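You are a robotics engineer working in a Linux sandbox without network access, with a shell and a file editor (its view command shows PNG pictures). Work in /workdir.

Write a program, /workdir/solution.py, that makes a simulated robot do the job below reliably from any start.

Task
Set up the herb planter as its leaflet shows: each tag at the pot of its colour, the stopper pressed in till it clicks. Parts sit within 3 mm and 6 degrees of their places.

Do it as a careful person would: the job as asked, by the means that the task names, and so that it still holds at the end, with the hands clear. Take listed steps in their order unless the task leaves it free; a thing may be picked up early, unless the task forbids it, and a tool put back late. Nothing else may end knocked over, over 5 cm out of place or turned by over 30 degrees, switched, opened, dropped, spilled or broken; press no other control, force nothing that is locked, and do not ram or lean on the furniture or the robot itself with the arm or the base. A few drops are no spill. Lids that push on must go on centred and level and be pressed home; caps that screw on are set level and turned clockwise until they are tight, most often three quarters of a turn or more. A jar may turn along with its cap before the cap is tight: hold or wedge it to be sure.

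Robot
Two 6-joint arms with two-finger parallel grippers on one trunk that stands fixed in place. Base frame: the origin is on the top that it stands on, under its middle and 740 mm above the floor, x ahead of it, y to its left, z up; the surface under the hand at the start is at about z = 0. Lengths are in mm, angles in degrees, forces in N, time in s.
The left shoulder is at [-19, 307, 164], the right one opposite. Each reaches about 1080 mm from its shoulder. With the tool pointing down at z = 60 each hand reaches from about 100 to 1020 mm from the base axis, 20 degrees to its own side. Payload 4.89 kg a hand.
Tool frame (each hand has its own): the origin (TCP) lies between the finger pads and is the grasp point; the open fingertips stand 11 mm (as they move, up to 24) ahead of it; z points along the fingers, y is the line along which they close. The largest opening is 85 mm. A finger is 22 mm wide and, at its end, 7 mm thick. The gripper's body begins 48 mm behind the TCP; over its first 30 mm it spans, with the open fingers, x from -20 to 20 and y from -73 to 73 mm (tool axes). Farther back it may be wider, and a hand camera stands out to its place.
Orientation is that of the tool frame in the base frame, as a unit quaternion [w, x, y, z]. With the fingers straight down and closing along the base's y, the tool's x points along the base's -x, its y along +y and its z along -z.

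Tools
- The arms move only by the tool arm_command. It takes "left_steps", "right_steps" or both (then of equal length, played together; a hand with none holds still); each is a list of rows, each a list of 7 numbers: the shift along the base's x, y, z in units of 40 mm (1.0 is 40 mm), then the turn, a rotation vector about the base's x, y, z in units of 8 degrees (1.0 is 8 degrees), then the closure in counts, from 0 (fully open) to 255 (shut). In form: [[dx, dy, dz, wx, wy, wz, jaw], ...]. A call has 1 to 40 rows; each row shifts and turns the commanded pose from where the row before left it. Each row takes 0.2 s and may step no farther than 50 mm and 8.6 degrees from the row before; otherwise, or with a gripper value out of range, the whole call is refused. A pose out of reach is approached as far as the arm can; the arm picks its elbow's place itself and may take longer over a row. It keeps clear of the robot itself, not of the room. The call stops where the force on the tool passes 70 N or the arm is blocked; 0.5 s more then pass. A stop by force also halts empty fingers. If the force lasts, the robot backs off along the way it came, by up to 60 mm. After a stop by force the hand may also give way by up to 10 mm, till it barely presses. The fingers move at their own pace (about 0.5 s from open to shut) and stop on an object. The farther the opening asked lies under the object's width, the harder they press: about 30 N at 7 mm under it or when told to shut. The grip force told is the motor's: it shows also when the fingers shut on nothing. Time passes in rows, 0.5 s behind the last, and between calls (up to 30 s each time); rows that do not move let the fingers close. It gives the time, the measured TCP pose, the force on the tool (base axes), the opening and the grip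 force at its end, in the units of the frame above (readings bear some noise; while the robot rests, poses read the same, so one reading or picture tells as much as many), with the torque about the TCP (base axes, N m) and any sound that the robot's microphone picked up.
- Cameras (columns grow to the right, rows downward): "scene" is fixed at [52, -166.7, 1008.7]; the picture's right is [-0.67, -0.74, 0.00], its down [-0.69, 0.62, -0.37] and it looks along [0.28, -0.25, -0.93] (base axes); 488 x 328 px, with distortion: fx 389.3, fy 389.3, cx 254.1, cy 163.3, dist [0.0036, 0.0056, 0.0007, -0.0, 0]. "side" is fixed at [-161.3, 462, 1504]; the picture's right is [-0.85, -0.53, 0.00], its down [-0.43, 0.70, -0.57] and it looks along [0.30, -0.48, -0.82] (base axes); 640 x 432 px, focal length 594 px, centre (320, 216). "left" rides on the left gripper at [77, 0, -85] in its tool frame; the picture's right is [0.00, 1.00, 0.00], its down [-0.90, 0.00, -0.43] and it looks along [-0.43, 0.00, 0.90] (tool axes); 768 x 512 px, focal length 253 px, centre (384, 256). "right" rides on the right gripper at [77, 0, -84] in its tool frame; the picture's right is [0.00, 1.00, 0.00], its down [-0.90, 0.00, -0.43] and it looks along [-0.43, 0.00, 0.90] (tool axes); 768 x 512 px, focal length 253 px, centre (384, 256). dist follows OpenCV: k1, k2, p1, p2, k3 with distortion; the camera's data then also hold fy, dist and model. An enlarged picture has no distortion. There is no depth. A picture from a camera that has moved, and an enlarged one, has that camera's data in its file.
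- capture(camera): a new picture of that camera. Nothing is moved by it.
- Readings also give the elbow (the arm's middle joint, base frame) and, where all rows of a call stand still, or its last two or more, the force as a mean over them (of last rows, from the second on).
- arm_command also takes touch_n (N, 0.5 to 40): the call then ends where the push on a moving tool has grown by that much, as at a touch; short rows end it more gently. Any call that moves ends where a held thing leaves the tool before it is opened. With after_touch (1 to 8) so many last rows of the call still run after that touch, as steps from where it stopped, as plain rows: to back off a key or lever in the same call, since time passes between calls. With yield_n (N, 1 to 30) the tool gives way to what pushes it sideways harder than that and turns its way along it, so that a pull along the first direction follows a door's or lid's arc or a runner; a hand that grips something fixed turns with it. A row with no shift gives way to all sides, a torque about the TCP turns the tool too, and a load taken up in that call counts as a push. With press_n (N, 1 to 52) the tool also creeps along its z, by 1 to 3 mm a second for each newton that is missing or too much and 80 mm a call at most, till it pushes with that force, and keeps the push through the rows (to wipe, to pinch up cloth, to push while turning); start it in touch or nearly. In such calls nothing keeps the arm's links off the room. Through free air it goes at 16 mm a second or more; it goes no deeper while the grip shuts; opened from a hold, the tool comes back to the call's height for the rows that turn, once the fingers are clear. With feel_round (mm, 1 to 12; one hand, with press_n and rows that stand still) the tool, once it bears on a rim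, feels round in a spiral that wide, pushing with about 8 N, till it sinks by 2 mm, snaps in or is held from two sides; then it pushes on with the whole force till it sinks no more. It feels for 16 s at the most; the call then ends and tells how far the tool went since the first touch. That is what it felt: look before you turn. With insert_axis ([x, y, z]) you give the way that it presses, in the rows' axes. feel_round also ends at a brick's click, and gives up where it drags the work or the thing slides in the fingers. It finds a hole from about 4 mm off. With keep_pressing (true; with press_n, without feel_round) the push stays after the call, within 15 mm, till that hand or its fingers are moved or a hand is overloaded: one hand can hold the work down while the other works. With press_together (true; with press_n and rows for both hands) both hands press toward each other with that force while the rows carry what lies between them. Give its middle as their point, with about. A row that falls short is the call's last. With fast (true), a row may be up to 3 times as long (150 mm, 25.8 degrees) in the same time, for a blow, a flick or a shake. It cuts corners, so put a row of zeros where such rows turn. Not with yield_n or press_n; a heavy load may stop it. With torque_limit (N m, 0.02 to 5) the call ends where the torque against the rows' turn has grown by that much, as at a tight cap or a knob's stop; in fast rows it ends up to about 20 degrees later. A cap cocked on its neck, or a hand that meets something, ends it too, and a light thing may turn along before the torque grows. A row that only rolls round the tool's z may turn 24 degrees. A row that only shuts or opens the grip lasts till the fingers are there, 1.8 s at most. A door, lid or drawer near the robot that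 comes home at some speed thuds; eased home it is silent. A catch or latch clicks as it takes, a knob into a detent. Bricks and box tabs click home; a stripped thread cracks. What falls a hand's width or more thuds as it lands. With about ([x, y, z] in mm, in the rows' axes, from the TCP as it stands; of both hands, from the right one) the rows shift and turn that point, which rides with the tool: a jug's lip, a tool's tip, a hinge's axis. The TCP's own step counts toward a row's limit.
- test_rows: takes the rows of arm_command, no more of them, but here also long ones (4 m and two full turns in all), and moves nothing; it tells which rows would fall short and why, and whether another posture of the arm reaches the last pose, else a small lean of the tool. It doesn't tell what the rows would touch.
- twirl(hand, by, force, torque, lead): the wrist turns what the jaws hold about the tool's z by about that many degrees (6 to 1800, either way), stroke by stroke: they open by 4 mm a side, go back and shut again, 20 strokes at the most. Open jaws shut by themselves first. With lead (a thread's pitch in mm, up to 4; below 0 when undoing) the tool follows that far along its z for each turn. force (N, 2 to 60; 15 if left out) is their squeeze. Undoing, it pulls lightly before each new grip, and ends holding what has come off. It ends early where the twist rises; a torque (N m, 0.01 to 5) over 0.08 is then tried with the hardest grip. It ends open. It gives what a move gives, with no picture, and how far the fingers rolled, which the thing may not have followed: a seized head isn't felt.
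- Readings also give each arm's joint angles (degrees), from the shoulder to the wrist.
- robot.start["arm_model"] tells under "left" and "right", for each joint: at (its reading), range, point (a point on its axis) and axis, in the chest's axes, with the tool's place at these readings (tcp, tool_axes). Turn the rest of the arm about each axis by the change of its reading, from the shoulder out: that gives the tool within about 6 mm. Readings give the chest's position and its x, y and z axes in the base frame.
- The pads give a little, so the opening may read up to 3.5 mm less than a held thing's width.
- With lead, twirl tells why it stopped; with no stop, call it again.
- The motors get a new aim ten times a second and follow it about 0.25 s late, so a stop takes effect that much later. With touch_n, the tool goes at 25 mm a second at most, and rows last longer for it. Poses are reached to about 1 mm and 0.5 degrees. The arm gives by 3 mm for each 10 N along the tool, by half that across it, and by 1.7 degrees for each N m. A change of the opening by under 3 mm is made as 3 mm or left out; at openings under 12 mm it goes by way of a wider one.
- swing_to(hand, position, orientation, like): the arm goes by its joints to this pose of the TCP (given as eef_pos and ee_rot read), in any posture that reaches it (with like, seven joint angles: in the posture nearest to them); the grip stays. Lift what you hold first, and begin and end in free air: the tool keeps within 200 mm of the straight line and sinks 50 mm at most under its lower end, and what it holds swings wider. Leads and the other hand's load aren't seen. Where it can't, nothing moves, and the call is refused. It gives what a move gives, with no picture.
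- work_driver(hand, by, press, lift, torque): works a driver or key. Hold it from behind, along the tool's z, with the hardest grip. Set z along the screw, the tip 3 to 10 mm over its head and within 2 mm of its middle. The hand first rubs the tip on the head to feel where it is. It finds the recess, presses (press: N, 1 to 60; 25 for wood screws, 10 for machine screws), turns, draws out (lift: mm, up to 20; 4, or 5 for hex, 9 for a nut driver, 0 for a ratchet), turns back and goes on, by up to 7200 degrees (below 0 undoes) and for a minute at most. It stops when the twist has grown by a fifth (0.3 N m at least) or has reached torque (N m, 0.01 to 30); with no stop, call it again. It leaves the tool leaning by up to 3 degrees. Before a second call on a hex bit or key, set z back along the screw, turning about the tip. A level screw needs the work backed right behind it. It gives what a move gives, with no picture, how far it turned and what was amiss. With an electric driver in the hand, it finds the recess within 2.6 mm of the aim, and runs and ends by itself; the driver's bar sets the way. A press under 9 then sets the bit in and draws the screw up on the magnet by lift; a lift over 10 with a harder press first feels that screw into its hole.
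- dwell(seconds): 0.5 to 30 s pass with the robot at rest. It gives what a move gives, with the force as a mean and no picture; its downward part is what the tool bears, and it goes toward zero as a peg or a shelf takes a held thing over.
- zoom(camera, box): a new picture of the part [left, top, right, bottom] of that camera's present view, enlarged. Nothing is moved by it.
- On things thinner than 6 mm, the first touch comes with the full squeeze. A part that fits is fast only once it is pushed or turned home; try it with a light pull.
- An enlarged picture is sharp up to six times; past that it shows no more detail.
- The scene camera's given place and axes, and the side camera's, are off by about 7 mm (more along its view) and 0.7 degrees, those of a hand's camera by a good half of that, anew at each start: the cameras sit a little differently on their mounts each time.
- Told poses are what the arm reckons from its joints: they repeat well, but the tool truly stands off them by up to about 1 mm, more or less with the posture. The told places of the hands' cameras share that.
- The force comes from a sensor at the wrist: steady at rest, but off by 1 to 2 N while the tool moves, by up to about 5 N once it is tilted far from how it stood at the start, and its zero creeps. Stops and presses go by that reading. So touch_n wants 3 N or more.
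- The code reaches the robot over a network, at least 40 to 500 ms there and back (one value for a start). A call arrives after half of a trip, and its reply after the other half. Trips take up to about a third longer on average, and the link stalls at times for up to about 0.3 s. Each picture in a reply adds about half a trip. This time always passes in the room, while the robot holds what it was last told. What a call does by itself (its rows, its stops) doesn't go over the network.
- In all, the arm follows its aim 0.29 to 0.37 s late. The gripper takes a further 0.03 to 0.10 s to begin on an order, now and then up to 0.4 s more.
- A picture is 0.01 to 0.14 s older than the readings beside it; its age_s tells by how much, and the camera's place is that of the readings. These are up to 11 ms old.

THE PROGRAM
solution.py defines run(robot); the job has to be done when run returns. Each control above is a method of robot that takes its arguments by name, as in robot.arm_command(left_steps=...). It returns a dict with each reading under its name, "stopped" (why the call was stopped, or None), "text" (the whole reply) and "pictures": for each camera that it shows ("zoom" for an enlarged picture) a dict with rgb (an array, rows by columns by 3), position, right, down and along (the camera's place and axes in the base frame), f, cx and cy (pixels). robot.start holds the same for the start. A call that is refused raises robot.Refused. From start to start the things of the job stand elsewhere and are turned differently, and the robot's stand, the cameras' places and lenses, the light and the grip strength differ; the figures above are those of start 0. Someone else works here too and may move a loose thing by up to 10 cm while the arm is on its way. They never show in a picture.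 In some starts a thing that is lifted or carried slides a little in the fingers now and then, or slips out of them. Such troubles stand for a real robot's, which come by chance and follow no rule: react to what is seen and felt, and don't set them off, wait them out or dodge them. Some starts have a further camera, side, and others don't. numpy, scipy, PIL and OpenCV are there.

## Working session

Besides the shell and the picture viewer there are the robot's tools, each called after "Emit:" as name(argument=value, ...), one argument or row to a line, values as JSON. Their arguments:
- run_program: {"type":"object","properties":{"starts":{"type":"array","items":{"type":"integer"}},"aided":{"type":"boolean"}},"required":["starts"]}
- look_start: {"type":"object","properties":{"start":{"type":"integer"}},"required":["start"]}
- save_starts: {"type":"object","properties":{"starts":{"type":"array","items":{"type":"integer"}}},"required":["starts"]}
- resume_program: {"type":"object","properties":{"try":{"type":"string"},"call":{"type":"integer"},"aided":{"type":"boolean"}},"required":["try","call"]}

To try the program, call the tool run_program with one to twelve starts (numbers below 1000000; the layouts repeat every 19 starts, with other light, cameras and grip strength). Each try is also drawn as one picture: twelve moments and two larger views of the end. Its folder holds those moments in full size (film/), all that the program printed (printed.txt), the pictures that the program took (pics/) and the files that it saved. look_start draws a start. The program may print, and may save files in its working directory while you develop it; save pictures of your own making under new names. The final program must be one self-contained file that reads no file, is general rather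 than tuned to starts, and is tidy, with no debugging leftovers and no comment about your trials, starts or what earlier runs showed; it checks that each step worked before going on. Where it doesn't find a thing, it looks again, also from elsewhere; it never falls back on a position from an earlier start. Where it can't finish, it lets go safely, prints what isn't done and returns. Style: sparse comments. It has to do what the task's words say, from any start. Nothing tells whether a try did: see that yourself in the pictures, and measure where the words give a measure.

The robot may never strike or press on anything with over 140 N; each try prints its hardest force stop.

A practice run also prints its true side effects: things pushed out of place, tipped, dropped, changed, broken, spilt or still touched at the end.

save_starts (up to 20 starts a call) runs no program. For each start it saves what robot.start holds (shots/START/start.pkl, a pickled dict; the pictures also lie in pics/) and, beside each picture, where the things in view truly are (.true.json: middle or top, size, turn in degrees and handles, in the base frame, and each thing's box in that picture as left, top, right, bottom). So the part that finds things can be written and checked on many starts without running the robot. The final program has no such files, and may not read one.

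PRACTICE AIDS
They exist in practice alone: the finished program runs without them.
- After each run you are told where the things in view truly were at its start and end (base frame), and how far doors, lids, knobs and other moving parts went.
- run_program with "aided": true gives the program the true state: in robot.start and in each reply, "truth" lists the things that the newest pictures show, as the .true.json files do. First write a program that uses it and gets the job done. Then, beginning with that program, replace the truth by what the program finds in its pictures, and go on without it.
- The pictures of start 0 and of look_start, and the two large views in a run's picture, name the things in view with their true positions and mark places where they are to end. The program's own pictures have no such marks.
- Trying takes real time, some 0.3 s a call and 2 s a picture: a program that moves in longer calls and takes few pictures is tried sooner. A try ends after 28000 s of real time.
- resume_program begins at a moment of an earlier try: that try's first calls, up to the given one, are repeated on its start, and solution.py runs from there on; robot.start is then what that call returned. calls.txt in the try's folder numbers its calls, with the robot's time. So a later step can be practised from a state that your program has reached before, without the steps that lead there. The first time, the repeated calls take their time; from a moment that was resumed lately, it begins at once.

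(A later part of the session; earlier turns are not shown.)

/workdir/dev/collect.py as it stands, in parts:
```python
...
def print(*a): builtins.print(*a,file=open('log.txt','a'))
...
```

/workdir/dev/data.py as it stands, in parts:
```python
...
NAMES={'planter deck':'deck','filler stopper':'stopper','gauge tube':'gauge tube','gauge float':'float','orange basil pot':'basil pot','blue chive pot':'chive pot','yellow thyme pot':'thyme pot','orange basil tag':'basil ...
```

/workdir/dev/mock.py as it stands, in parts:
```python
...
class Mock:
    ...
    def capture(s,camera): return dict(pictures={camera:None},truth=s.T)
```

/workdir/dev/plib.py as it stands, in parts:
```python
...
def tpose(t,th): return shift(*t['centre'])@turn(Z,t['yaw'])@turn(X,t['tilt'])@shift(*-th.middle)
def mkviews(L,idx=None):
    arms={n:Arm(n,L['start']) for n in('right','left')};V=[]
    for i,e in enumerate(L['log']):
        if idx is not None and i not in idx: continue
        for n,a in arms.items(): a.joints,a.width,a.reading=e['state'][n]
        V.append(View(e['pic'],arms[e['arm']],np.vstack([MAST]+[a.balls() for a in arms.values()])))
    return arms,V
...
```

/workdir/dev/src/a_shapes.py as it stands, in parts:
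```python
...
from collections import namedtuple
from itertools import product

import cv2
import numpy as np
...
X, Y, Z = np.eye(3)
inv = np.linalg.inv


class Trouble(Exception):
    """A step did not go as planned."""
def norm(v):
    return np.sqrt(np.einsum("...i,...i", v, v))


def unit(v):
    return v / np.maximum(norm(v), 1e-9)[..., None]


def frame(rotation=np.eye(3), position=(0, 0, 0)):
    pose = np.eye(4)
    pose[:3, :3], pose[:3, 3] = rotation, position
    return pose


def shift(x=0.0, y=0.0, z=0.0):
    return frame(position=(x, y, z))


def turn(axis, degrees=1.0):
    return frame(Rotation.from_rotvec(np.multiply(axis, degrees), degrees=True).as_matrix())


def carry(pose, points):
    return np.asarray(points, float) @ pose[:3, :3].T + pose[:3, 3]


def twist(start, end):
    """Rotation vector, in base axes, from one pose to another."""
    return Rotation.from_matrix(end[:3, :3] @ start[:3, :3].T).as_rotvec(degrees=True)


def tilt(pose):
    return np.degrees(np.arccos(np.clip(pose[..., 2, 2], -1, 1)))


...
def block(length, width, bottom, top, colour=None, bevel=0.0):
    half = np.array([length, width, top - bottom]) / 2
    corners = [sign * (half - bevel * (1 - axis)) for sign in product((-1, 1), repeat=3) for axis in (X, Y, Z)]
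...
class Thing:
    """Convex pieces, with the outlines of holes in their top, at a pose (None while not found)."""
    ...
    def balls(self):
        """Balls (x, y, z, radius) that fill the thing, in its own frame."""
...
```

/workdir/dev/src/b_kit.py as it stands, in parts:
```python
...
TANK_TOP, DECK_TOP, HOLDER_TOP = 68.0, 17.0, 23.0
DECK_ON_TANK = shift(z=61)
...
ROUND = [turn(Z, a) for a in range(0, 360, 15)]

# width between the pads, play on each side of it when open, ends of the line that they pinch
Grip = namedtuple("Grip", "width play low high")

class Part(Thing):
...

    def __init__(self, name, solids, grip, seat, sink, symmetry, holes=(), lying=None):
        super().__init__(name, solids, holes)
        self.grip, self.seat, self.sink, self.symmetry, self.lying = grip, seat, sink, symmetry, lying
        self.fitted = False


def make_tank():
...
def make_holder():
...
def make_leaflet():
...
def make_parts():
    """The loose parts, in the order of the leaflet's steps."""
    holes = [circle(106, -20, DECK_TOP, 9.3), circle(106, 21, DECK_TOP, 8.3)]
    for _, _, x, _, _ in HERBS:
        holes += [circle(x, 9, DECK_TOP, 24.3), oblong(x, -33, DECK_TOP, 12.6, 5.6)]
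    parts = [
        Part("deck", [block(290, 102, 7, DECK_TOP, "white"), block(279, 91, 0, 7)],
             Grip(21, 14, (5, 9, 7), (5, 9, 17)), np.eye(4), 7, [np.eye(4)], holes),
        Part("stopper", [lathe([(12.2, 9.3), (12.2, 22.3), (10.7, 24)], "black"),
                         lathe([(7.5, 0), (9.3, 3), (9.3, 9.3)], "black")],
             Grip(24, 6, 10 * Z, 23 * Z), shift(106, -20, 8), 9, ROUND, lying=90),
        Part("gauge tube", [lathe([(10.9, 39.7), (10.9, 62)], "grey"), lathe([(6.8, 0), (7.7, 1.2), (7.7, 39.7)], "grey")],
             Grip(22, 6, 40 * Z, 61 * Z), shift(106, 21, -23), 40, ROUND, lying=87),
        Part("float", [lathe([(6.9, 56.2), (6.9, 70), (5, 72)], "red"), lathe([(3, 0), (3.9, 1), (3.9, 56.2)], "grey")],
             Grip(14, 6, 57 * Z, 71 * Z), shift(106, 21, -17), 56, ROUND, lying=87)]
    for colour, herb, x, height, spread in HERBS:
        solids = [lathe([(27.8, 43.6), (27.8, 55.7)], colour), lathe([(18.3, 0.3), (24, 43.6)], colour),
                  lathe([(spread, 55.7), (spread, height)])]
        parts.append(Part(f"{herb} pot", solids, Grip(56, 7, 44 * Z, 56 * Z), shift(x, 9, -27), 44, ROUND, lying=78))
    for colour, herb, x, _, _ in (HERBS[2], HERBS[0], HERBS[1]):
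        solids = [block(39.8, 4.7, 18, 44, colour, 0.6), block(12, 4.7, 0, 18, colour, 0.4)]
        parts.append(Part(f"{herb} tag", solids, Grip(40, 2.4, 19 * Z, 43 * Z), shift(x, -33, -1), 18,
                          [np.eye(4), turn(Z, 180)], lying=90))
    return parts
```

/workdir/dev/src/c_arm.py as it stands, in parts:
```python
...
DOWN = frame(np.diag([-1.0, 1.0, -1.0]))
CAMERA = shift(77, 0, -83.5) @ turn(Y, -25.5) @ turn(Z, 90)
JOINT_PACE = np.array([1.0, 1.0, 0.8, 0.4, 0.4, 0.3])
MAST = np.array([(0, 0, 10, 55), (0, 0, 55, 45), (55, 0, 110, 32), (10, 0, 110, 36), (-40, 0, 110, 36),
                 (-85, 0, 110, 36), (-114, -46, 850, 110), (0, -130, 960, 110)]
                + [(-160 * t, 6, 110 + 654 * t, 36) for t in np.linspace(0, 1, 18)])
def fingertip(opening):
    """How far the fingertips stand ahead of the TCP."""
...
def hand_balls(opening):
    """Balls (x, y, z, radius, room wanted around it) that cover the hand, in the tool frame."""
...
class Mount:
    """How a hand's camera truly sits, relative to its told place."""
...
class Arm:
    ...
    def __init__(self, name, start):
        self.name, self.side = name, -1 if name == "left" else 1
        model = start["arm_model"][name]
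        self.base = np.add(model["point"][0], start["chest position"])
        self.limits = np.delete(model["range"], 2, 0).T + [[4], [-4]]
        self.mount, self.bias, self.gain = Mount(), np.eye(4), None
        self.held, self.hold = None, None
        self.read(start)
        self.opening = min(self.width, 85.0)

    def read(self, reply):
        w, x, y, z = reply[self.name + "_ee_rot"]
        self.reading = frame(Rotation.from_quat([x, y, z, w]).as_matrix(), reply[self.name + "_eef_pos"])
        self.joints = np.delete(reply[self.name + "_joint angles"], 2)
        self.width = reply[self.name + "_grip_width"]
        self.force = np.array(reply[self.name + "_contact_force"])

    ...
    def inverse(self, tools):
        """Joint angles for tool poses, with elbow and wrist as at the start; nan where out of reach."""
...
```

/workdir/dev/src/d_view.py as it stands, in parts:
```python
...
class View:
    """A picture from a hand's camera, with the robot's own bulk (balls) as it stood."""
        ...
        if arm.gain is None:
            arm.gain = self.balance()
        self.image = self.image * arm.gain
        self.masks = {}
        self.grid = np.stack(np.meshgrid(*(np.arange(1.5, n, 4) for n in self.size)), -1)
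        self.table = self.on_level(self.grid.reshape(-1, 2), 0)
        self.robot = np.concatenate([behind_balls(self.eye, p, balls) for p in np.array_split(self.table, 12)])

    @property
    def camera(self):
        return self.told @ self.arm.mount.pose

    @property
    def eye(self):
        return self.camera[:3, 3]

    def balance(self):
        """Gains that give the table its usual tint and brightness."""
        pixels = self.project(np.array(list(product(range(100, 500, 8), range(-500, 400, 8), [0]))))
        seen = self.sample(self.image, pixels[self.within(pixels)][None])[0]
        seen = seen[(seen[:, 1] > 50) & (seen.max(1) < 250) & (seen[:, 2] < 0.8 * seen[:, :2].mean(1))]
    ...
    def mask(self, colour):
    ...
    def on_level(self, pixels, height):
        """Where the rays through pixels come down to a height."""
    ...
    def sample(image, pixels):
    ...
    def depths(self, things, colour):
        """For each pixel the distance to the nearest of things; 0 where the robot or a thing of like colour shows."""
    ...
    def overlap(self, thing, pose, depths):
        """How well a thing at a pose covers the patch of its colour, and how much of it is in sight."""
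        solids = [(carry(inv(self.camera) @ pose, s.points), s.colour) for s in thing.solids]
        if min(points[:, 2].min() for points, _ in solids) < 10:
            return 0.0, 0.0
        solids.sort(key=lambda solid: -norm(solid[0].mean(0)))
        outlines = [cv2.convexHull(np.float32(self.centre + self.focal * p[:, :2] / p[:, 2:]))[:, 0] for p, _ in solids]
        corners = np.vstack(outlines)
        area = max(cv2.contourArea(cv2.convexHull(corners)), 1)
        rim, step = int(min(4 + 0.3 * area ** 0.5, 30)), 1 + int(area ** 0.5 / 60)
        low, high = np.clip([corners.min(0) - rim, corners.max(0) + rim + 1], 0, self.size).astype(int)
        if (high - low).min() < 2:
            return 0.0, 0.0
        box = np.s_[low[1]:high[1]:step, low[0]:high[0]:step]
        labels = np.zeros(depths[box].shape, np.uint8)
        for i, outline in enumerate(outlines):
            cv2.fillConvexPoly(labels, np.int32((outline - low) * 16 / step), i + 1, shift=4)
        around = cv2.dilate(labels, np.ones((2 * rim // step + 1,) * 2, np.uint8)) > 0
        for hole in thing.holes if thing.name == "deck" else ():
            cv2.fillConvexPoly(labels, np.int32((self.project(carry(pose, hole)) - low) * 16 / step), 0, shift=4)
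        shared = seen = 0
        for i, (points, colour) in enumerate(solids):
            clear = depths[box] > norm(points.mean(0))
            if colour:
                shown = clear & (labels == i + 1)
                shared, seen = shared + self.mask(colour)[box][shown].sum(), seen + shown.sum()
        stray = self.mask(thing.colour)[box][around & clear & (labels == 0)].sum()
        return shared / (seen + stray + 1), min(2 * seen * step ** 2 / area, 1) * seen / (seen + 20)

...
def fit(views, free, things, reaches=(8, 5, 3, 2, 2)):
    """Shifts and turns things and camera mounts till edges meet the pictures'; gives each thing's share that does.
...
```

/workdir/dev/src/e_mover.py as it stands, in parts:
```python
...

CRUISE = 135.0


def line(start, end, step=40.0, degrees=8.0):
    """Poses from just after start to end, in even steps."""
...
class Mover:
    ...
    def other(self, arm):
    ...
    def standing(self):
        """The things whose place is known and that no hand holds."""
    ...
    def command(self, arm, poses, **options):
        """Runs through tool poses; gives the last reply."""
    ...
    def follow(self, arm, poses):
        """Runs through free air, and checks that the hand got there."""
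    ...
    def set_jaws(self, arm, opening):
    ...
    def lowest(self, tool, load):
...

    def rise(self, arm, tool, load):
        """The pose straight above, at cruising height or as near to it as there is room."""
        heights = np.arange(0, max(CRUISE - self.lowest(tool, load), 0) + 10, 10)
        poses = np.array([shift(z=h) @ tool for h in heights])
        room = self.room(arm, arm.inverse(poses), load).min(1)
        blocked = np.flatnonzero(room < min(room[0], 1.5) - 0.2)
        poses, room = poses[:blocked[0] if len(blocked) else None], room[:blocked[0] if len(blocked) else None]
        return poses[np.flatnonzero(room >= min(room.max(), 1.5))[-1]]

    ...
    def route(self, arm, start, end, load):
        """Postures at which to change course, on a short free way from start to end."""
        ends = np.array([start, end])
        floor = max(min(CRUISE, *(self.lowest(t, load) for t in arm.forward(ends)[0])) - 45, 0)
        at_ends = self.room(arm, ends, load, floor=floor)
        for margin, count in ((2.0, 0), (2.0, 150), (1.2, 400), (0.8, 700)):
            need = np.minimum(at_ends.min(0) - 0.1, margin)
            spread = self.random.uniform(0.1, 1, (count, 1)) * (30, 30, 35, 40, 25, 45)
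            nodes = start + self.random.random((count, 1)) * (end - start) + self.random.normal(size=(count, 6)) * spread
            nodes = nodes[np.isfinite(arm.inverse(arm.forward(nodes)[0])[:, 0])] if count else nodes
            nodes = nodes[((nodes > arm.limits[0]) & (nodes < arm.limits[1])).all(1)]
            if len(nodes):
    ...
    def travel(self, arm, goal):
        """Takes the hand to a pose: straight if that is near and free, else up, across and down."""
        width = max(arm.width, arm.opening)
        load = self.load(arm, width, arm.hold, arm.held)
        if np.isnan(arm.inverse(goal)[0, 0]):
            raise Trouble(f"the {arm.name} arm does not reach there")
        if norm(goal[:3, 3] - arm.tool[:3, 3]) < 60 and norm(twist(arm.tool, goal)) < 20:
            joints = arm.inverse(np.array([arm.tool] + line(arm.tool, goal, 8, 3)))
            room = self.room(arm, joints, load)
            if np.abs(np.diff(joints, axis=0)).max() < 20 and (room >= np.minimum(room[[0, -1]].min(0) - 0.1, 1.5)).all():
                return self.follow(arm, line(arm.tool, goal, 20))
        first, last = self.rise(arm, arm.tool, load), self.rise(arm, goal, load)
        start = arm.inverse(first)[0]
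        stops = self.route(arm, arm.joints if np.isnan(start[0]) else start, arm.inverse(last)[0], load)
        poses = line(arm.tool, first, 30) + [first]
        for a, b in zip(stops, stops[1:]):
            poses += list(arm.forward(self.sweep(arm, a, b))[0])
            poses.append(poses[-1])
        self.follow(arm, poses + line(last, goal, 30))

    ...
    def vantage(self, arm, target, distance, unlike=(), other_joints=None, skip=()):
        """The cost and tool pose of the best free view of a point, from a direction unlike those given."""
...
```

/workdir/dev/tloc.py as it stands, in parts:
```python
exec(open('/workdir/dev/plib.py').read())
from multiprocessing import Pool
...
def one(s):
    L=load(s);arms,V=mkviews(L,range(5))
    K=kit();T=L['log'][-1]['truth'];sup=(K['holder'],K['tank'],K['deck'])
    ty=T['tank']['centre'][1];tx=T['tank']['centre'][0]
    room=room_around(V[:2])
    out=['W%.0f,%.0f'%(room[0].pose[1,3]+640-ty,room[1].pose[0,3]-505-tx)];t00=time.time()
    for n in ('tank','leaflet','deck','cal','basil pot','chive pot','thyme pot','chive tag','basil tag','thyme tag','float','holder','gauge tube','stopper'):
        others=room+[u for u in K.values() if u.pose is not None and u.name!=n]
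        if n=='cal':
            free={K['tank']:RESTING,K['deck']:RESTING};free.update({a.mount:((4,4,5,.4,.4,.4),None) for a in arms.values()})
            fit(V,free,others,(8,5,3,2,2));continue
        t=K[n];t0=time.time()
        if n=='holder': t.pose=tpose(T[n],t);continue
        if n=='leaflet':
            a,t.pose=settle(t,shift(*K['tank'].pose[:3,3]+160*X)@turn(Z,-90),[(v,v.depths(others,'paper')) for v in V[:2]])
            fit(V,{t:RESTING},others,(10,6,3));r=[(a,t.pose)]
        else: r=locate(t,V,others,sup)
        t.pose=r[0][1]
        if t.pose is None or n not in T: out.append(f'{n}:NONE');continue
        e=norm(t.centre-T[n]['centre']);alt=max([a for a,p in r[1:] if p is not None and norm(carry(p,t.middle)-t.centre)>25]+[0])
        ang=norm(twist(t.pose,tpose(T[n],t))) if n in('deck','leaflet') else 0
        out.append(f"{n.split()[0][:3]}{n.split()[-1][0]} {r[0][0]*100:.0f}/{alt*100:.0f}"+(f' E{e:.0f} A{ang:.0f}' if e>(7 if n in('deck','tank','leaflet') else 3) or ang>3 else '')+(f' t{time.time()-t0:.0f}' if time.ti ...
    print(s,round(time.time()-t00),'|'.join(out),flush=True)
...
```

```bash
cd /workdir; cp -r dev/src /tmp/src_bak1; python - <<'E'
p='/workdir/dev/src/d_view.py';s=open(p).read()
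s=s.replace("        return shared / (seen + stray + 1), min(2 * seen * step ** 2 / area, 1) * seen / (seen + 20)",
"        whole = max(cv2.contourArea(outline) for outline, (_, colour) in zip(outlines, solids) if colour) / step ** 2\n        return shared / (seen + stray + 1), min(2 * seen / (whole + 1), 1) * seen / (seen + 60)")
open(p,'w').write(s)
p='/workdir/dev/src/c_arm.py';s=open(p).read()
s=s.replace("self.mount, self.bias, self.gain = Mount(), np.eye(4), None","self.mount, self.gain, self.calibrated = Mount(), None, False")
s=s.replace("self.reading = frame","self.tool = frame").replace('''    @property
    def tool(self):
        return self.reading @ self.bias

''','')
open(p,'w').write(s)
p='/workdir/dev/plib.py';s=open(p).read();open(p,'w').write(s.replace('a.reading','a.tool'))
p='/workdir/dev/mock.py';s=open(p).read();open(p,'w').write(s.replace('a.reading','a.tool'))
p='/workdir/dev/src/e_mover.py';s=open(p).read()
s=s.replace("CRUISE = 135.0\n\n\n","").replace('''    def rise(self, arm, tool, load):
        """The pose straight above, at cruising height or as near to it as there is room."""
        heights = np.arange(0, max(CRUISE - self.lowest(tool, load), 0) + 10, 10)''','''    def cruise(self, start, end):
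        """A height that clears the low things along the way between two points."""
        way = np.linspace(start, end, 20)[:, :2]
        tops = [carry(t.pose, list(product(*zip(t.low, t.high))))[:, 2].max() for t in self.standing()
                if norm(way - t.centre[:2]).min() < t.radius + 90]
        return max([top for top in tops if top < 200] + [75]) + 22

    def rise(self, arm, tool, load, height):
        """The pose straight above, at a height or as near to it as there is room."""
        heights = np.arange(0, max(height - self.lowest(tool, load), 0) + 10, 10)''')
s=s.replace("min(CRUISE, *(","min(135, *(")
s=s.replace("first, last = self.rise(arm, arm.tool, load), self.rise(arm, goal, load)","height = self.cruise(arm.tool[:3, 3], goal[:3, 3])\n        first, last = self.rise(arm, arm.tool, load, height), self.rise(arm, goal, load, height)")
open(p,'w').write(s)
E
cat > dev/src/d_z_find.py <<'E'


# ---------------------------------------------------------------- finding

MOUNT_PLAY = ((3, 3, 5, 0.3, 0.3, 0.3), None)


def is_upright_round(thing, pose):
    return thing.solids[0].is_round and abs(pose[2, 2]) > 0.9


def resting(thing, height=0.1):
    """The freedom, for fit, of a thing that rests on something level."""
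    return (20, 20, height, 0.05, 0.05, 0.01 if is_upright_round(thing, thing.pose) else 20), np.eye(3)


def over(thing, point, margin=0.0):
    return (np.abs(carry(inv(thing.pose), point)[:2]) < thing.high[:2] + margin).all()


def rests(thing, supports):
    """The ways in which a thing may stand or lie: a pose over the origin, and what bears it (None for the table)."""
    holder, tank, deck = supports
    if thing is deck:
        return [(np.eye(4), None), (shift(z=TANK_TOP - 4), tank)]
    if not isinstance(thing, Part):
        return [(np.eye(4), None)]
    points = np.vstack([s.points for s in thing.solids if s.colour])
    leans = [turn(X, lean) for lean in (0, *thing.leans)]
    ways = [shift(z=-carry(lean, points)[:, 2].min()) @ lean for lean in leans]
    levels = [(0, None)] + [(t.pose[2, 3] + t.high[2], t) for t in (holder, deck) if t.pose is not None]
    found = [(shift(z=level) @ way, support) for way in ways for level, support in levels]
    return found + [(shift(z=max(HOLDER_TOP - thing.sink, 5)), holder)] * (thing.grip.width < 50)


def is_borne(thing, pose, support, supports):
    """Whether a pose lies over what is to bear it."""
    spot = carry(pose, thing.middle)
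    if support is None:
        return not any(t.pose is not None and t is not thing and over(t, spot, -8) for t in supports)
    return support.pose is None or over(support, spot, 5)


def guesses(thing, view, depths, supports):
    """For each patch of the thing's colour and each way to rest, poses that put the thing behind the patch."""
    marked = np.uint8((view.mask(thing.colour) > 0.5) & (depths > 0))
    marked = cv2.morphologyEx(marked, cv2.MORPH_CLOSE, np.ones((3, 3), np.uint8))
    _, _, stats, middles = cv2.connectedComponentsWithStats(marked)
    anchors = [s.points.mean(0) for s in thing.solids if s.colour == thing.colour]
    face = np.prod(np.sort(thing.solids[0].high - thing.solids[0].low)[1:])
    for (area, pixel), (rest, support) in product(zip(stats[1:, 4], middles[1:]), rests(thing, supports)):
        poses = []
        for anchor in carry(rest, anchors):
            spot = view.on_level(pixel[None], anchor[2])[0]
            distance = norm(spot - view.eye)
            if distance < 900 and 0.05 < area * (distance / view.focal) ** 2 / face < 5:
                spins = [0] if is_upright_round(thing, rest) else range(0, 360, 20)
                poses += [shift(*spot) @ turn(Z, spin) @ shift(*-anchor) @ rest for spin in spins]
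        if poses and is_borne(thing, poses[0], support, supports):
            yield poses


def agreement(thing, pose, sights):
    """How well a pose agrees with the colours in views, given with their depths."""
    shares = np.array([view.overlap(thing, pose, depths) for view, depths in sights])
    return shares[:, 0] @ shares[:, 1] / (shares[:, 1].sum() + 0.25) * (1 if pose[2, 2] > 0.9 else 0.8)


def settle(thing, pose, sights):
    """Slides and turns a pose while that makes it agree better."""
    best, stride = agreement(thing, pose, sights), thing.radius / 6
    while stride > thing.radius / 50 + 0.5:
        centre, angle = carry(pose, thing.middle), np.degrees(stride / thing.radius) * 1.5
        moves = [shift(*stride * way) for way in (X, -X, Y, -Y)]
        if not is_upright_round(thing, pose):
            moves += [shift(*centre) @ turn(Z, a) @ shift(*-centre) for a in (angle, -angle)]
        scores = [agreement(thing, move @ pose, sights) for move in moves]
        if max(scores) > best + 1e-3:
            best, pose = max(scores), moves[np.argmax(scores)] @ pose
        else:
            stride /= 2
    return pose


def polish(thing, pose, sights, others):
    """Fits a pose to the edges; gives how well colours and edges then agree, and the pose."""
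    before, thing.pose = thing.pose, pose
    reaches = (10, 6, 3, 2) if thing.radius > 100 else (5, 3, 2)
    edges = fit([view for view, _ in sights], {thing: resting(thing)}, others, reaches)[thing]
    pose, thing.pose = thing.pose, before
    return edges if thing.colour == "wood" else agreement(thing, pose, sights) * (0.2 + 0.8 * edges), pose


def locate(thing, sights, others, supports, centre, radius):
    """Searches for a thing within a radius; gives how well the best pose agrees, and that pose."""
    seeds = []
    for sight in sights:
        for poses in guesses(thing, *sight, supports):
            spot = carry(poses[0], thing.middle)
            if spot[0] > 0 and norm((spot - centre)[:2]) < radius:
                score, pose = max(((agreement(thing, pose, [sight]), pose) for pose in poses), key=FIRST)
                if score > 0.08:
                    seeds.append((agreement(thing, pose, sights), pose))
    tried = []
    for _, pose in sorted(seeds, key=FIRST, reverse=True):
        if all(norm(carry(pose - p, thing.middle)) > thing.radius / 2 or np.abs(pose - p)[2, 2:].max() > 0.5 for p in tried):
            tried.append(pose)
    flips = [np.eye(4), turn(Z, 180)] if thing is supports[2] else [np.eye(4)]
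    poses = [settle(thing, pose, sights) for pose in tried[:6]]
    return max([(0.0, None)] + [polish(thing, pose @ flip, sights, others) for pose in poses for flip in flips], key=FIRST)


def room_around(views):
    """The walls behind and to the right, from where the table's wood ends, with what may stand out from them."""
    spots = []
    for view in views:
        wood = view.sample(view.mask("wood"), view.grid) > 0.8
        wood = cv2.erode(np.uint8(wood & ~view.robot.reshape(wood.shape)), np.ones((2, 2), np.uint8))
        _, labels, stats, _ = cv2.connectedComponentsWithStats(wood, connectivity=4)
        spots.append(view.table[((labels > 0) & (stats[labels, 4] > 150)).ravel()])
    spots = np.vstack(spots)
    spots = spots[(spots[:, 0] > 100) & (spots[:, 1] < 400)]
    back, side = np.sort(spots[:, 0])[-8], np.sort(spots[:, 1])[8] - 8
    return [Thing("side wall", [block(3000, 400, 0, 2000)], pose=shift(0, side - 200)),
            Thing("back wall", [block(400, 3000, 0, 2000)], pose=shift(back + 200)),
            Thing("sill", [block(2000, 140, 240, 290)], pose=shift(back - 1420, side))]
E
cat > dev/src/f_scene.py <<'E'


# ---------------------------------------------------------------- keeping track of the table

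class Scene(Mover):
    """Finds the things with the hands' cameras, and notices when they have moved."""

    def __init__(self, robot):
        super().__init__(robot)
        self.parts = make_parts()
        self.deck, self.tank, self.holder, self.leaflet = self.parts[0], make_tank(), make_holder(), make_leaflet()
        self.supports = self.holder, self.tank, self.deck
        self.things = [self.tank, self.leaflet, self.holder] + self.parts
        self.last_seen = {}

    def others(self, thing):
        return [t for t in self.things if t.pose is not None and t is not thing]

    def sights(self, thing, views):
        return [(view, view.depths(self.others(thing), thing.colour)) for view in views]

    def look(self, arm):
        if arm.held:
            arm.held.pose = arm.tool @ arm.hold
        picture = self.robot.capture(camera=arm.name)["pictures"][arm.name]
        return View(picture, arm, np.vstack([MAST] + [each.balls() for each in self.arms]))

    def make_way(self, arm, park):
        """Parks the other arm, if need be after this one has got out of its way."""
        try:
            self.park(self.other(arm), park)
        except Trouble:
            self.park(arm)
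            self.park(self.other(arm), park)

    def look_at(self, target, distance, earlier=(), arms=None):
        """A view of a point from a direction unlike those of earlier views, or None."""
        unlike = [unit(view.eye - target) for view in earlier]
        skip = [t for t in self.standing() if t.distance(target[None])[0] < 5]
        options = []
        for arm in arms or self.arms:
            park = self.parks(self.other(arm))[0]
            cost, tool = self.vantage(arm, target, distance, unlike, park, skip)
            options.append((cost + (not arm.calibrated) * (arm is self.arms[1]), arm, park, tool))
        for _, arm, park, tool in sorted(options, key=FIRST):
            if tool is not None:
                try:
                    self.make_way(arm, park)
                    self.travel(arm, tool)
                    return self.look(arm)
                except Trouble as trouble:
                    print(f"No view with the {arm.name} hand: {trouble}")
        return None

    def look_round(self, targets, distance, arms=None):
        views = []
        for target in targets:
            view = self.look_at(np.array(target, float), distance, views, arms)
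            views += [view] * (view is not None)
        return views

    def adjust(self, views, things, mounts=False):
        """Fits resting things, and the cameras' mounts if asked, to views."""
        free = {thing: resting(thing) for thing in things if thing.pose is not None}
        free.update({view.arm.mount: MOUNT_PLAY for view in views if mounts})
        return fit(views, free, self.others(None), (8, 5, 3, 2, 2))

    def calibrate(self, arm, views=()):
        """Learns how a hand's camera sits, from views of the deck from three sides."""
        spots = [carry(self.deck.pose, (x, 0, DECK_TOP)) for x in (60, -60, 0)]
        close = self.look_round(spots, 230, [arm])
        steady = [t for t in self.standing() if t.colour and t is not self.leaflet and not getattr(t, "fitted", False)]
        self.adjust(list(views) + close, {self.deck, *steady}, mounts=True)
        self.put(self.deck, self.deck.pose)
        arm.calibrated = True
        return close

    def put(self, thing, pose):
        """Notes a thing's pose, and with it those of the parts fitted to it."""
        thing.pose = pose
        if thing is self.tank and pose is not None and pose[1, 0] > 0:
            thing.pose = pose @ turn(Z, 180)
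        if thing is self.deck and self.deck.fitted and pose is not None:
            for part in self.parts[1:]:
                if part.fitted:
                    part.pose = pose @ part.seat
            if norm((pose - self.tank.pose)[:2, 3]) > 2:
                self.tank.pose = pose @ inv(DECK_ON_TANK)

    def search(self, thing, views, centre, radius):
        """How well the best pose of a thing agrees with views, and that pose."""
        sights, others = self.sights(thing, views), self.others(thing)
        if thing is self.leaflet:
            starts = [shift(*self.tank.pose[:3, 3] + (160, y, 0)) @ turn(Z, -90) for y in (-60, 0, 60)]
            starts = [settle(thing, pose, sights) for pose in starts]
        elif thing is self.holder:
            tags = [p for p in self.parts[7:] if p.pose is not None and not p.fitted and p.pose[2, 2] > 0.9]
            starts = [shift(*tag.pose[:2, 3]) @ frame(tag.pose[:3, :3]) @ flip @ shift(x, 32)
                      for tag in tags for flip in tag.symmetry for x in (-55, 0, 55)]
            starts.sort(key=lambda pose: -sum((np.abs(carry(inv(pose), tag.centre)[:2]) < (65, 45)).all() for tag in tags))
            starts = starts[:6]
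        else:
            return locate(thing, sights, others, self.supports, centre, radius)
        return max([(0.0, None)] + [polish(thing, pose, sights, others) for pose in starts], key=FIRST)

    def identify(self, views, things, least=0.2):
        """Looks in views for those of things whose place is unknown."""
        for thing in things:
            if thing.pose is None:
                whole = (np.array([400, -200, 0]), 700) if self.tank.pose is None else (self.tank.centre, 600)
                score, pose = self.search(thing, views, *self.last_seen.get(thing, whole))
                self.note("identify", thing, score, pose)
                if score > (0.4 if thing is self.holder else least):
                    self.put(thing, pose)

    def identify_parts(self, views):
        """The pots first, and the holder by the tags that stand in it."""
        self.identify(views, [self.tank, self.deck] + self.parts[4:])
        if self.holder.pose is None:
            self.identify(views, [self.holder])
            for tag in self.parts[7:]:
                if self.holder.pose is not None and tag.pose is not None and over(self.holder, tag.centre):
                    tag.pose[2, 3] = 5 if tag.pose[2, 2] > 0.9 else tag.pose[2, 3]
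        self.identify(views, self.parts[1:4])

    def survey(self):
        right, left = self.arms
        self.follow(left, line(left.tool, shift(330, 140, 470) @ DOWN))
        self.follow(right, line(right.tool, shift(330, -280, 470) @ DOWN))
        views = [self.look(arm) for arm in self.arms]
        self.things += room_around(views)
        for spot in ((400, -200, 0), (350, -400, 0), (350, 0, 0)):
            self.identify(views, [self.tank])
            if self.tank.pose is None:
                views += self.look_round([spot], 500)
        if self.tank.pose is None:
            raise Trouble("the tank was not found")
        self.identify(views, [self.leaflet], least=0)
        x, y, _ = self.tank.centre
        views += self.look_round([(x - 50, y + 280, 30), (x - 20, y - 300, 30), (x - 230, y - 200, 30)], 380)
        self.identify(views, [self.deck])
        self.find(self.deck)
        self.adjust(views, [self.tank, self.deck], mounts=True)
        self.identify(views, self.parts[4:7])
        views += self.calibrate(right, views)
        self.identify_parts(views)
        self.adjust(views, [self.tank, self.holder] + self.parts, mounts=True)
        for part in self.parts:
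            self.find(part)

    def find(self, thing):
        """Looks from more and more places till a thing's place is known."""
        x, y, _ = self.tank.centre
        spots = [(x + dx, y + dy, 30) for dx, dy in ((0, -310), (-220, -300), (130, -310), (-220, 0), (-150, 280), (80, 280))]
        if thing in self.last_seen:
            near = self.last_seen[thing][0] * (1, 1, 0) + 40 * Z
            spots = [near, near] + sorted(spots, key=lambda spot: norm(spot - near))
        views = []
        for i, spot in enumerate(spots):
            if thing.pose is not None:
                break
            if i == 2:
                self.last_seen.pop(thing, None)
            view = self.look_at(np.array(spot, float), 300, views[-1:])
            if view is not None:
                views.append(view)
                self.identify_parts(views[-3:])
        if thing.pose is None:
            raise Trouble(f"the {thing.name} was not found")

    def lose(self, thing, radius=160):
        if thing.pose is not None:
            self.last_seen[thing] = thing.centre, radius
        thing.pose = None

    def refresh(self, view, target=None):
        """Checks the loose things near a view against it; tells whether any has moved."""
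        moved = False
        for thing in [self.tank, self.holder] + self.parts:
            if thing not in self.standing() or getattr(thing, "fitted", False) or thing is self.tank and self.deck.fitted:
                continue
            if thing.distance(view.eye[None])[0] > 300:
                continue
            sights = self.sights(thing, [view])
            if thing is not target and view.overlap(thing, thing.pose, sights[0][1])[1] < 0.6:
                continue
            score, pose = polish(thing, thing.pose, sights, self.others(thing))
            self.note("refresh", thing, score, pose)
            if score < 0.45:
                rival, elsewhere = self.search(thing, [view], thing.centre, 150)
                self.note("rival", thing, rival, elsewhere)
                if rival > max(1.3 * score, 0.25):
                    score, pose = rival, elsewhere
            if score < 0.12:
                self.lose(thing)
                moved = True
            elif thing is target or norm(carry(pose, thing.middle) - thing.centre) > 4:
                moved |= norm(carry(pose, thing.middle) - thing.centre) > 6
                self.put(thing, pose)
        return moved

    def note(self, *args):
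        pass
E
cat > dev/src/g_job.py <<'E'


# ---------------------------------------------------------------- the job

Plan = namedtuple("Plan", "cost arm park hand pick place")
STRADDLE = frame(np.array([Y, X, -Z]).T)


def hands(part):
    """Ways to hold a part, as a cost and the tool's pose in the part's frame; the fingers close along its x."""
    grip, lying = part.grip, tilt(part.pose) > 45
    spine, tip = np.linspace(grip.low, grip.high, int(norm(np.subtract(grip.high, grip.low))) + 1), fingertip(grip.width)
    pads = hand_balls(grip.width)[:15]
    found = []
    for lean, roll in product(grip.leans if not lying else range(-60, 61, 10), (0, 180)[:1 + (len(part.symmetry) == 1)]):
        options = []
        for across, along in product(range(-12, 13, 2), range(-10, 20)):
            hand = shift(*grip.high) @ turn(Z, roll) @ turn(X, -lean) @ STRADDLE @ shift(across, 0, along - tip)
            x, _, z = carry(inv(hand), spine).T
            touch = (np.abs(x) < 9.5) & (z < tip - 1) & (z > tip - 34)
            tips = carry(hand, pads[:, :3])
            free = tips[:, 2].min() - 3.7 - max(part.sink, grip.floor)
            if lying:
                free = min(free, max((tips @ (part.pose @ s)[2, :3]).min() for s in level_spins(part)) + part.pose[2, 3] - 3.7 - floor_under(part))
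            if touch.sum() >= 5 and free > 1:
                view = np.degrees(np.arccos(unit(carry(hand @ CAMERA, 0 * Z) - grip.high)[2]))
                cost = 0.15 * max(12 - touch.sum(), 0) + 0.5 * max(2.5 - free, 0) + 0.05 * abs(x[touch].mean())
                options.append((cost + abs(lean) / 60 + max(35 - view, 0) / 15 + 0.002 * along, hand, touch.sum()))
        options.sort(key=FIRST)
        if options:
            found += [options[0]] + [option for option in options if option[2] <= options[0][2] - 3][:1]
    return [option[:2] for option in found]


def level_spins(part):
    """Those of a part's symmetries that leave the fingers' line level."""
    slopes = np.array([abs((part.pose @ spin)[2, 0]) for spin in part.symmetry])
    return [spin for spin, slope in zip(part.symmetry, slopes) if slope < slopes.min() + 0.1]


def floor_under(part):
    return min(carry(part.pose, s.points)[:, 2].min() for s in part.solids if s.colour)


def above(part, pose, tool, load):
    """How far to raise a tool so that the fingertips are well over a part."""
    top = max(carry(pose, s.points)[:, 2].max() for s in part.solids)
    return max(top + 18 - (carry(tool, load[:, :3])[:, 2] - load[:, 3]).min(), 25)


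class Job(Scene):
    def seat(self, part):
        return self.tank.pose @ DECK_ON_TANK if part is self.deck else self.deck.pose @ part.seat

    def grasp_costs(self, arm, park, part, poses, hand, skip):
        """The cost of coming down on a part at each of poses, and the postures there."""
        load = np.vstack([hand_balls(part.grip.width + 2 * part.grip.play), hand_balls(part.grip.width)[:15:5]])
        tools = np.array(poses) @ hand
        lift = max(above(part, poses[0], tools[0], load), part.sink + 25)
        joints = arm.inverse(tools)
        costs = np.zeros(len(tools))
        for height in (0, lift / 3, lift):
            good = np.isfinite(costs)
            if good.any():
                room = self.room(arm, arm.inverse(shift(z=height) @ tools[good]), load, skip, park)
                costs[good] += np.where(room.min(1) > 0.05, (np.maximum(1.6 - room, 0) ** 2).sum(1), np.inf)
        return costs, joints

    def plan(self, part):
        """The cheapest way to take a part and set it in."""
        plans, seat, picks, ways = [], self.seat(part), level_spins(part), hands(part)
        for rank, arm in product(range(3), self.arms):
            extra = rank + 1.5 * (not arm.calibrated)
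            parks = self.parks(self.other(arm))
            for cost, hand in sorted(ways, key=FIRST) if rank < len(parks) else ():
                if plans and cost + extra > min(plans, key=FIRST).cost:
                    break
                take, start = self.grasp_costs(arm, parks[rank], part, [part.pose @ s for s in picks], hand, [part] + self.soft(part))
                if np.isfinite(take).any():
                    give, end = self.grasp_costs(arm, parks[rank], part, [seat @ s for s in part.symmetry], hand,
                                                 [part] + [self.tank] * (part is self.deck))
                    total = take[:, None] + give + np.nan_to_num(norm((start[:, None] - end) * JOINT_PACE)) / 150
                    i, j = np.unravel_index(total.argmin(), total.shape)
                    if np.isfinite(total[i, j]):
                        plans.append(Plan(cost + extra + total[i, j], arm, parks[rank], hand, picks[i], part.symmetry[j]))
        if not plans:
            raise Trouble(f"there is no room to take the {part.name} and set it in")
        return min(plans, key=FIRST)

    def soft(self, part):
        return []

    def lower(self, arm, depth, force):
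        """Goes straight down till the tool meets something; gives the reply."""
        return self.command(arm, line(arm.tool, shift(z=-depth) @ arm.tool, 4), touch_n=force)

    def lift(self, arm, height):
        self.follow(arm, line(arm.tool, shift(z=height) @ arm.tool, 10))

    def take(self, part):
        """Picks a part up; gives the plan by which it did."""
        grip = part.grip
        opening = grip.width + 2 * grip.play
        for _ in range(6):
            self.find(part)
            plan = self.plan(part)
            self.note("plan", part, plan)
            arm = plan.arm
            if not arm.calibrated:
                self.calibrate(arm)
            self.make_way(arm, plan.park)
            part.pose = part.pose @ plan.pick
            height = above(part, part.pose, part.pose @ plan.hand, hand_balls(opening))
            self.set_jaws(arm, opening)
            self.travel(arm, shift(z=height) @ part.pose @ plan.hand)
            if self.refresh(self.look(arm), part):
                continue
            self.follow(arm, line(arm.tool, shift(z=height - 10) @ part.pose @ plan.hand, 10))
            goal = part.pose @ plan.hand
            if self.lower(arm, arm.tool[2, 3] - goal[2, 3], 6)["stopped"] and arm.tool[2, 3] - goal[2, 3] > 2.5:
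                self.lift(arm, height)
                raise Trouble(f"the fingers met something on their way to the {part.name}")
            if self.refresh(self.look(arm), part) and (part.pose is None or norm((part.pose @ plan.hand - goal)[:3, 3]) > 4):
                self.lift(arm, height)
                continue
            goal = part.pose @ plan.hand
            if norm((goal - arm.tool)[:2, 3]) > 1:
                self.follow(arm, [goal])
            self.set_jaws(arm, max(grip.width - 14, 0))
            self.note("closed", part, arm.width)
            if not grip.width - 4 < arm.width < grip.width + 3:
                self.set_jaws(arm, opening)
                self.lift(arm, height)
                raise Trouble(f"the fingers did not close on the {part.name}")
            hold = inv(arm.tool) @ part.pose
            arm.held, arm.hold = part, shift(y=-carry(hold, grip.high)[1]) @ hold
            self.lift(arm, 30)
            return plan
        raise Trouble(f"the {part.name} did not stay where it was seen")

    def sight_held(self, arm, slack):
        """Measures how the held part sits in the fingers, and where the thing is that takes it."""
        part, view = arm.held, self.look(arm)
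        base = self.tank if part is self.deck else self.deck
        spin = 0.01 if part.solids[0].is_round else 1.5
        free = {part: ((0.4, slack, slack, 4 * slack, 1, spin), part.pose[:3, :3]), base: resting(base)}
        shares = fit([view], free, self.others(None), (12, 8, 5, 3, 2, 2) if slack > 1 else (4, 3, 2))
        self.note("held", part, shares, inv(arm.hold) @ inv(arm.tool) @ part.pose, view)
        arm.hold = inv(arm.tool) @ part.pose
        self.put(base, base.pose)

    def gap(self, arm):
        """How far the held part is over its seat."""
        return (arm.tool @ arm.hold)[2, 3] - self.seat(arm.held)[2, 3]

    def set_in(self, plan):
        arm = plan.arm
        part = arm.held

        def hover(height):
            return shift(z=part.sink + height) @ self.seat(part) @ plan.place @ inv(arm.hold)

        self.travel(arm, hover(22))
        for attempt in range(3):
            self.sight_held(arm, 2.0)
            self.follow(arm, line(arm.tool, hover(4), 8, 3))
            self.sight_held(arm, 0.7)
            self.follow(arm, line(arm.tool, hover(3), 8, 3))
            self.lower(arm, self.gap(arm) + 4, 6)
            self.note("lowered", part, self.gap(arm), arm.force)
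            if self.gap(arm) > (6.5 if part.name == "stopper" else 2.5):
                reply = self.command(arm, [arm.tool] * 3, press_n=10, feel_round=4, insert_axis=[0, 0, -1])
                self.note("felt", part, self.gap(arm), reply["stopped"])
            if part.name == "stopper" and self.gap(arm) < 6.5:
                reply = self.lower(arm, self.gap(arm) + 14, 35)
                part.clicked = "snap" in reply["text"] or "click" in reply["text"]
                self.note("pushed", part, self.gap(arm), part.clicked)
            if self.gap(arm) < max(2.5, part.sink / 3):
                return
            self.lift(arm, part.sink + 8 - self.gap(arm))
        raise Trouble(f"the {part.name} did not go in")

    def let_go(self, arm):
        part = arm.held
        part.pose, arm.held, arm.hold = arm.tool @ arm.hold, None, None
        self.set_jaws(arm, part.grip.width + 2 * part.grip.play)
        self.lift(arm, above(part, part.pose, arm.tool, hand_balls(arm.opening)))

    def check(self, part, views):
        """How far a part is from its seat, in mm and degrees, and the share of its edges that are seen there."""
        base = self.tank if part is self.deck else self.deck
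        part.pose = self.seat(part)
        spin = 0.01 if part.solids[0].is_round else 3
        free = {part: ((1, 1, 3, 2, 2, spin), np.eye(3)), base: resting(base)}
        shares = fit(views, free, self.others(None), (8, 5, 3, 2))
        error = inv(self.seat(part)) @ part.pose
        self.note("check", part, shares, error, views[0])
        return norm(carry(error, part.middle) - part.middle), norm(twist(np.eye(4), error)), shares[part]

    def install(self, part):
        plan = self.take(part)
        self.set_in(plan)
        self.let_go(plan.arm)
        self.check(part, [self.look(plan.arm)])
        part.fitted = True
        part.pose = frame(turn(Z, np.degrees(np.arctan2(part.pose[1, 0], part.pose[0, 0])))[:3, :3], (*part.pose[:2, 3], self.seat(part)[2, 3]))
        if part is self.deck:
            self.calibrate(plan.arm)

    def run(self):
        self.survey()
        for part in self.parts:
            self.install(part)
        for arm in self.arms:
            self.park(arm)


def run(robot):
    Job(robot).run()
E
python - <<'E'
p='/workdir/dev/src/a_shapes.py';s=open(p).read()
s=s.replace("from itertools import product\n","from itertools import product\nfrom operator import itemgetter\n").replace("inv = np.linalg.inv\n","FIRST = itemgetter(0)\ninv = np.linalg.inv\n")
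open(p,'w').write(s)
p='/workdir/dev/src/b_kit.py';s=open(p).read()
for a,b in [('''# width between the pads, play on each side of it when open, ends of the line that they pinch
Grip = namedtuple("Grip", "width play low high")''','''# width between the pads, play on each side of it when open, ends of the line that they pinch,
# the level that the fingertips stay over, the tool's leans
Grip = namedtuple("Grip", "width play low high floor leans", defaults=(0, range(-45, 61, 15)))'''),
('holes=(), lying=None):','holes=(), leans=()):'),('self.symmetry, self.lying = grip, seat, sink, symmetry, lying','self.symmetry, self.leans = grip, seat, sink, symmetry, leans'),
('Grip(21, 14, (5, 9, 7), (5, 9, 17))','Grip(21, 14, (5, 9, 7), (5, 9, 17), 0, (0, 15, -15))'),
('9, ROUND, lying=90','9, ROUND, leans=(90, 180)'),('40, ROUND, lying=87','40, ROUND, leans=(86, 180)'),('56, ROUND, lying=87','56, ROUND, leans=(87,)'),('lying=78','leans=(78,)'),('lying=90','leans=(90,)')]:
    assert a in s,a; s=s.replace(a,b)
open(p,'w').write(s)
p='/workdir/dev/src/g_job.py';s=open(p).read()
s=s.replace("max(part.sink, grip.floor)","part.sink * (len(part.symmetry) > 1)");open(p,'w').write(s)
p='/workdir/dev/src/b_kit.py';s=open(p).read()
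s=s.replace('''pinch,
# the level that the fingertips stay over, the tool's leans''',"pinch, the tool's leans").replace('high floor leans", defaults=(0, range(-45, 61, 15))','high leans", defaults=[range(-45, 61, 15)]').replace("(5, 9, 17), 0, (0","(5, 9, 17), (0");open(p,'w').write(s)
E
cat > dev/tplan.py <<'E'
exec(open('/workdir/dev/plib.py').read())
from multiprocessing import Pool
from mock import Mock
np.set_printoptions(suppress=True,precision=1,linewidth=170)
def one(s):
    M=Mock(s,globals());J=Job(M);T={NAMES[t['name']]:t for t in M.T if t['name'] in NAMES}
    T.update({k:v for k,v in load(s+19 if s else 38)['log'][-1]['truth'].items() if k not in T})
    for t in J.things:
        t.pose=tpose(T[t.name],t)
    tx,ty,_=J.tank.centre
    J.things+=[Thing('wall',[block(3000,400,0,2000)],pose=shift(0,ty-635)),Thing('back',[block(400,3000,0,2000)],pose=shift(tx+505)),Thing('sill',[block(2000,140,240,290)],pose=shift(tx+305-1420,ty-435))]
    J.arms[0].calibrated=True;out=[]
    for p in J.parts:
        t0=time.time()
        try:
            P=J.plan(p);h=P.hand;lean=np.degrees(np.arctan2(-h[1,2],-h[2,2]))
            out.append(f"{P.arm.name[0]}{[np.allclose(P.park,k) for k in J.parks(J.other(P.arm))].index(True)} {P.cost:.1f} {lean:.0f}"+(f' t{time.time()-t0:.0f}' if time.time()-t0>5 else ''))
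        except Trouble as e: out.append('FAIL')
        p.pose=J.seat(p);p.fitted=True
    print(s,'|'.join(out),flush=True)
Pool(2).map(one,[int(a) for a in sys.argv[1:]] or range(19),1)
E
export OMP_NUM_THREADS=1; time python dev/tplan.py
```

```text
0 r0 0.3 -0|r0 1.9 45|r0 0.6 15|r0 0.7 -0|r0 1.2 -0|r0 1.2 -0|r0 1.4 -0|r0 2.8 -0|r0 3.0 -0|r0 1.1 30
1 r0 0.5 -0|FAIL|r0 0.5 15|r0 1.1 15|r0 1.2 -0|r0 1.2 -0|r0 1.3 -0|r0 2.2 -0|r0 3.8 45|r0 6.1 30
2 r0 0.6 -0|l0 5.6 -30|r0 1.8 60|r0 1.4 15|r0 1.2 -0|r0 1.2 -0|r0 1.2 -0|r0 3.1 -0|FAIL|FAIL
3 r0 0.5 -0|l0 5.5 30|r0 0.2 -0|r0 1.4 15|r0 1.3 -0|r0 1.2 -0|r0 1.3 -0|r0 3.8 -0|l0 4.4 -0|FAIL
4 r0 0.5 -0|r0 4.2 -45|r0 0.2 -0|r0 1.1 15|r0 1.2 -0|r0 1.3 -0|r0 1.4 -0|r0 3.1 -0|r0 3.7 45|r0 5.8 15
5 r0 0.5 -0|l0 3.1 30|r0 0.4 -0|r0 1.3 15|r0 1.2 -0|r0 1.2 -0|r0 1.3 -0|r0 4.0 -0|r0 4.1 45|FAIL
6 r0 0.5 -0|l0 3.5 45|r0 0.5 15|r0 1.4 15|r0 1.2 -0|r0 1.2 -0|r0 1.3 -0|r0 5.6 -45|FAIL|FAIL
7 r0 0.5 -0|FAIL|r0 0.9 30|r0 1.1 15|r0 1.3 -0|r0 1.4 -0|r0 1.3 -0|r0 2.6 -0|r0 3.0 15|r0 6.1 15
8 r0 0.5 -0|r0 2.0 30|r0 0.9 30|r0 1.5 30|r0 1.1 -0|r0 1.3 -0|r0 1.2 -0|r0 3.4 45|FAIL|FAIL
9 r0 0.5 -0|l0 2.9 15|r0 1.0 45|r0 1.4 15|r0 1.3 -0|r0 1.2 -0|r0 2.1 30|l1 6.5 45|l0 3.8 -0|l0 2.5 15
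10 r0 0.4 -0|l0 3.5 45|r0 0.6 15|r0 1.2 15|r0 1.1 -0|r0 1.2 -0|r0 1.3 -0|r0 3.3 -0|r0 3.7 45|FAIL
11 r0 0.3 -0|l0 2.8 15|r0 0.8 30|r0 1.5 15|r0 1.2 -0|r0 1.2 -0|r0 1.3 -0|r0 3.5 45|r0 4.1 45|l0 2.7 30
12 r0 0.4 -0|l0 5.0 45|r0 0.2 -0|r0 1.5 15|r0 1.2 -0|r0 1.2 -0|r0 1.3 -0|r0 3.8 -0|r0 12.1 45|FAIL
13 r0 0.3 -0|l0 3.1 30|r0 1.1 45|r0 1.4 15|r0 1.3 -0|r0 1.3 -0|r0 1.3 -0|l0 3.7 -0|r0 3.8 45|l0 2.4 15
14 r0 1.7 -15|r0 4.5 -45|r0 0.9 30|r0 1.1 15|r0 1.2 -0|r0 1.2 -0|r0 1.3 -0|r0 2.6 -0|FAIL|FAIL
15 r0 0.3 -0|l0 2.9 15|r0 0.8 30|r0 1.1 15|r0 1.2 -0|r0 1.2 -0|r0 1.3 -0|l0 4.6 15|l0 4.4 -0|l0 2.1 -0
16 r0 0.4 -0|l0 3.3 15|l0 2.5 45|r0 1.1 15|r0 1.3 -0|r0 1.3 -0|r0 1.3 -0|l1 8.6 45|l0 4.3 -0|l0 2.7 -0
17 r0 0.5 -0|FAIL|r0 0.9 30|r0 1.1 15|r0 1.3 -0|r0 1.2 -0|r0 1.4 -0|l0 4.2 -0|l0 4.4 -0|FAIL
18 l0 2.0 -0|FAIL|r0 0.8 30|r0 0.6 -0|r0 1.3 -0|r0 1.2 -0|r0 1.3 -0|FAIL|r0 2.6 -0|r0 6.2 -0
real	1m5.759s
user	2m1.535s
sys	0m6.185s
```

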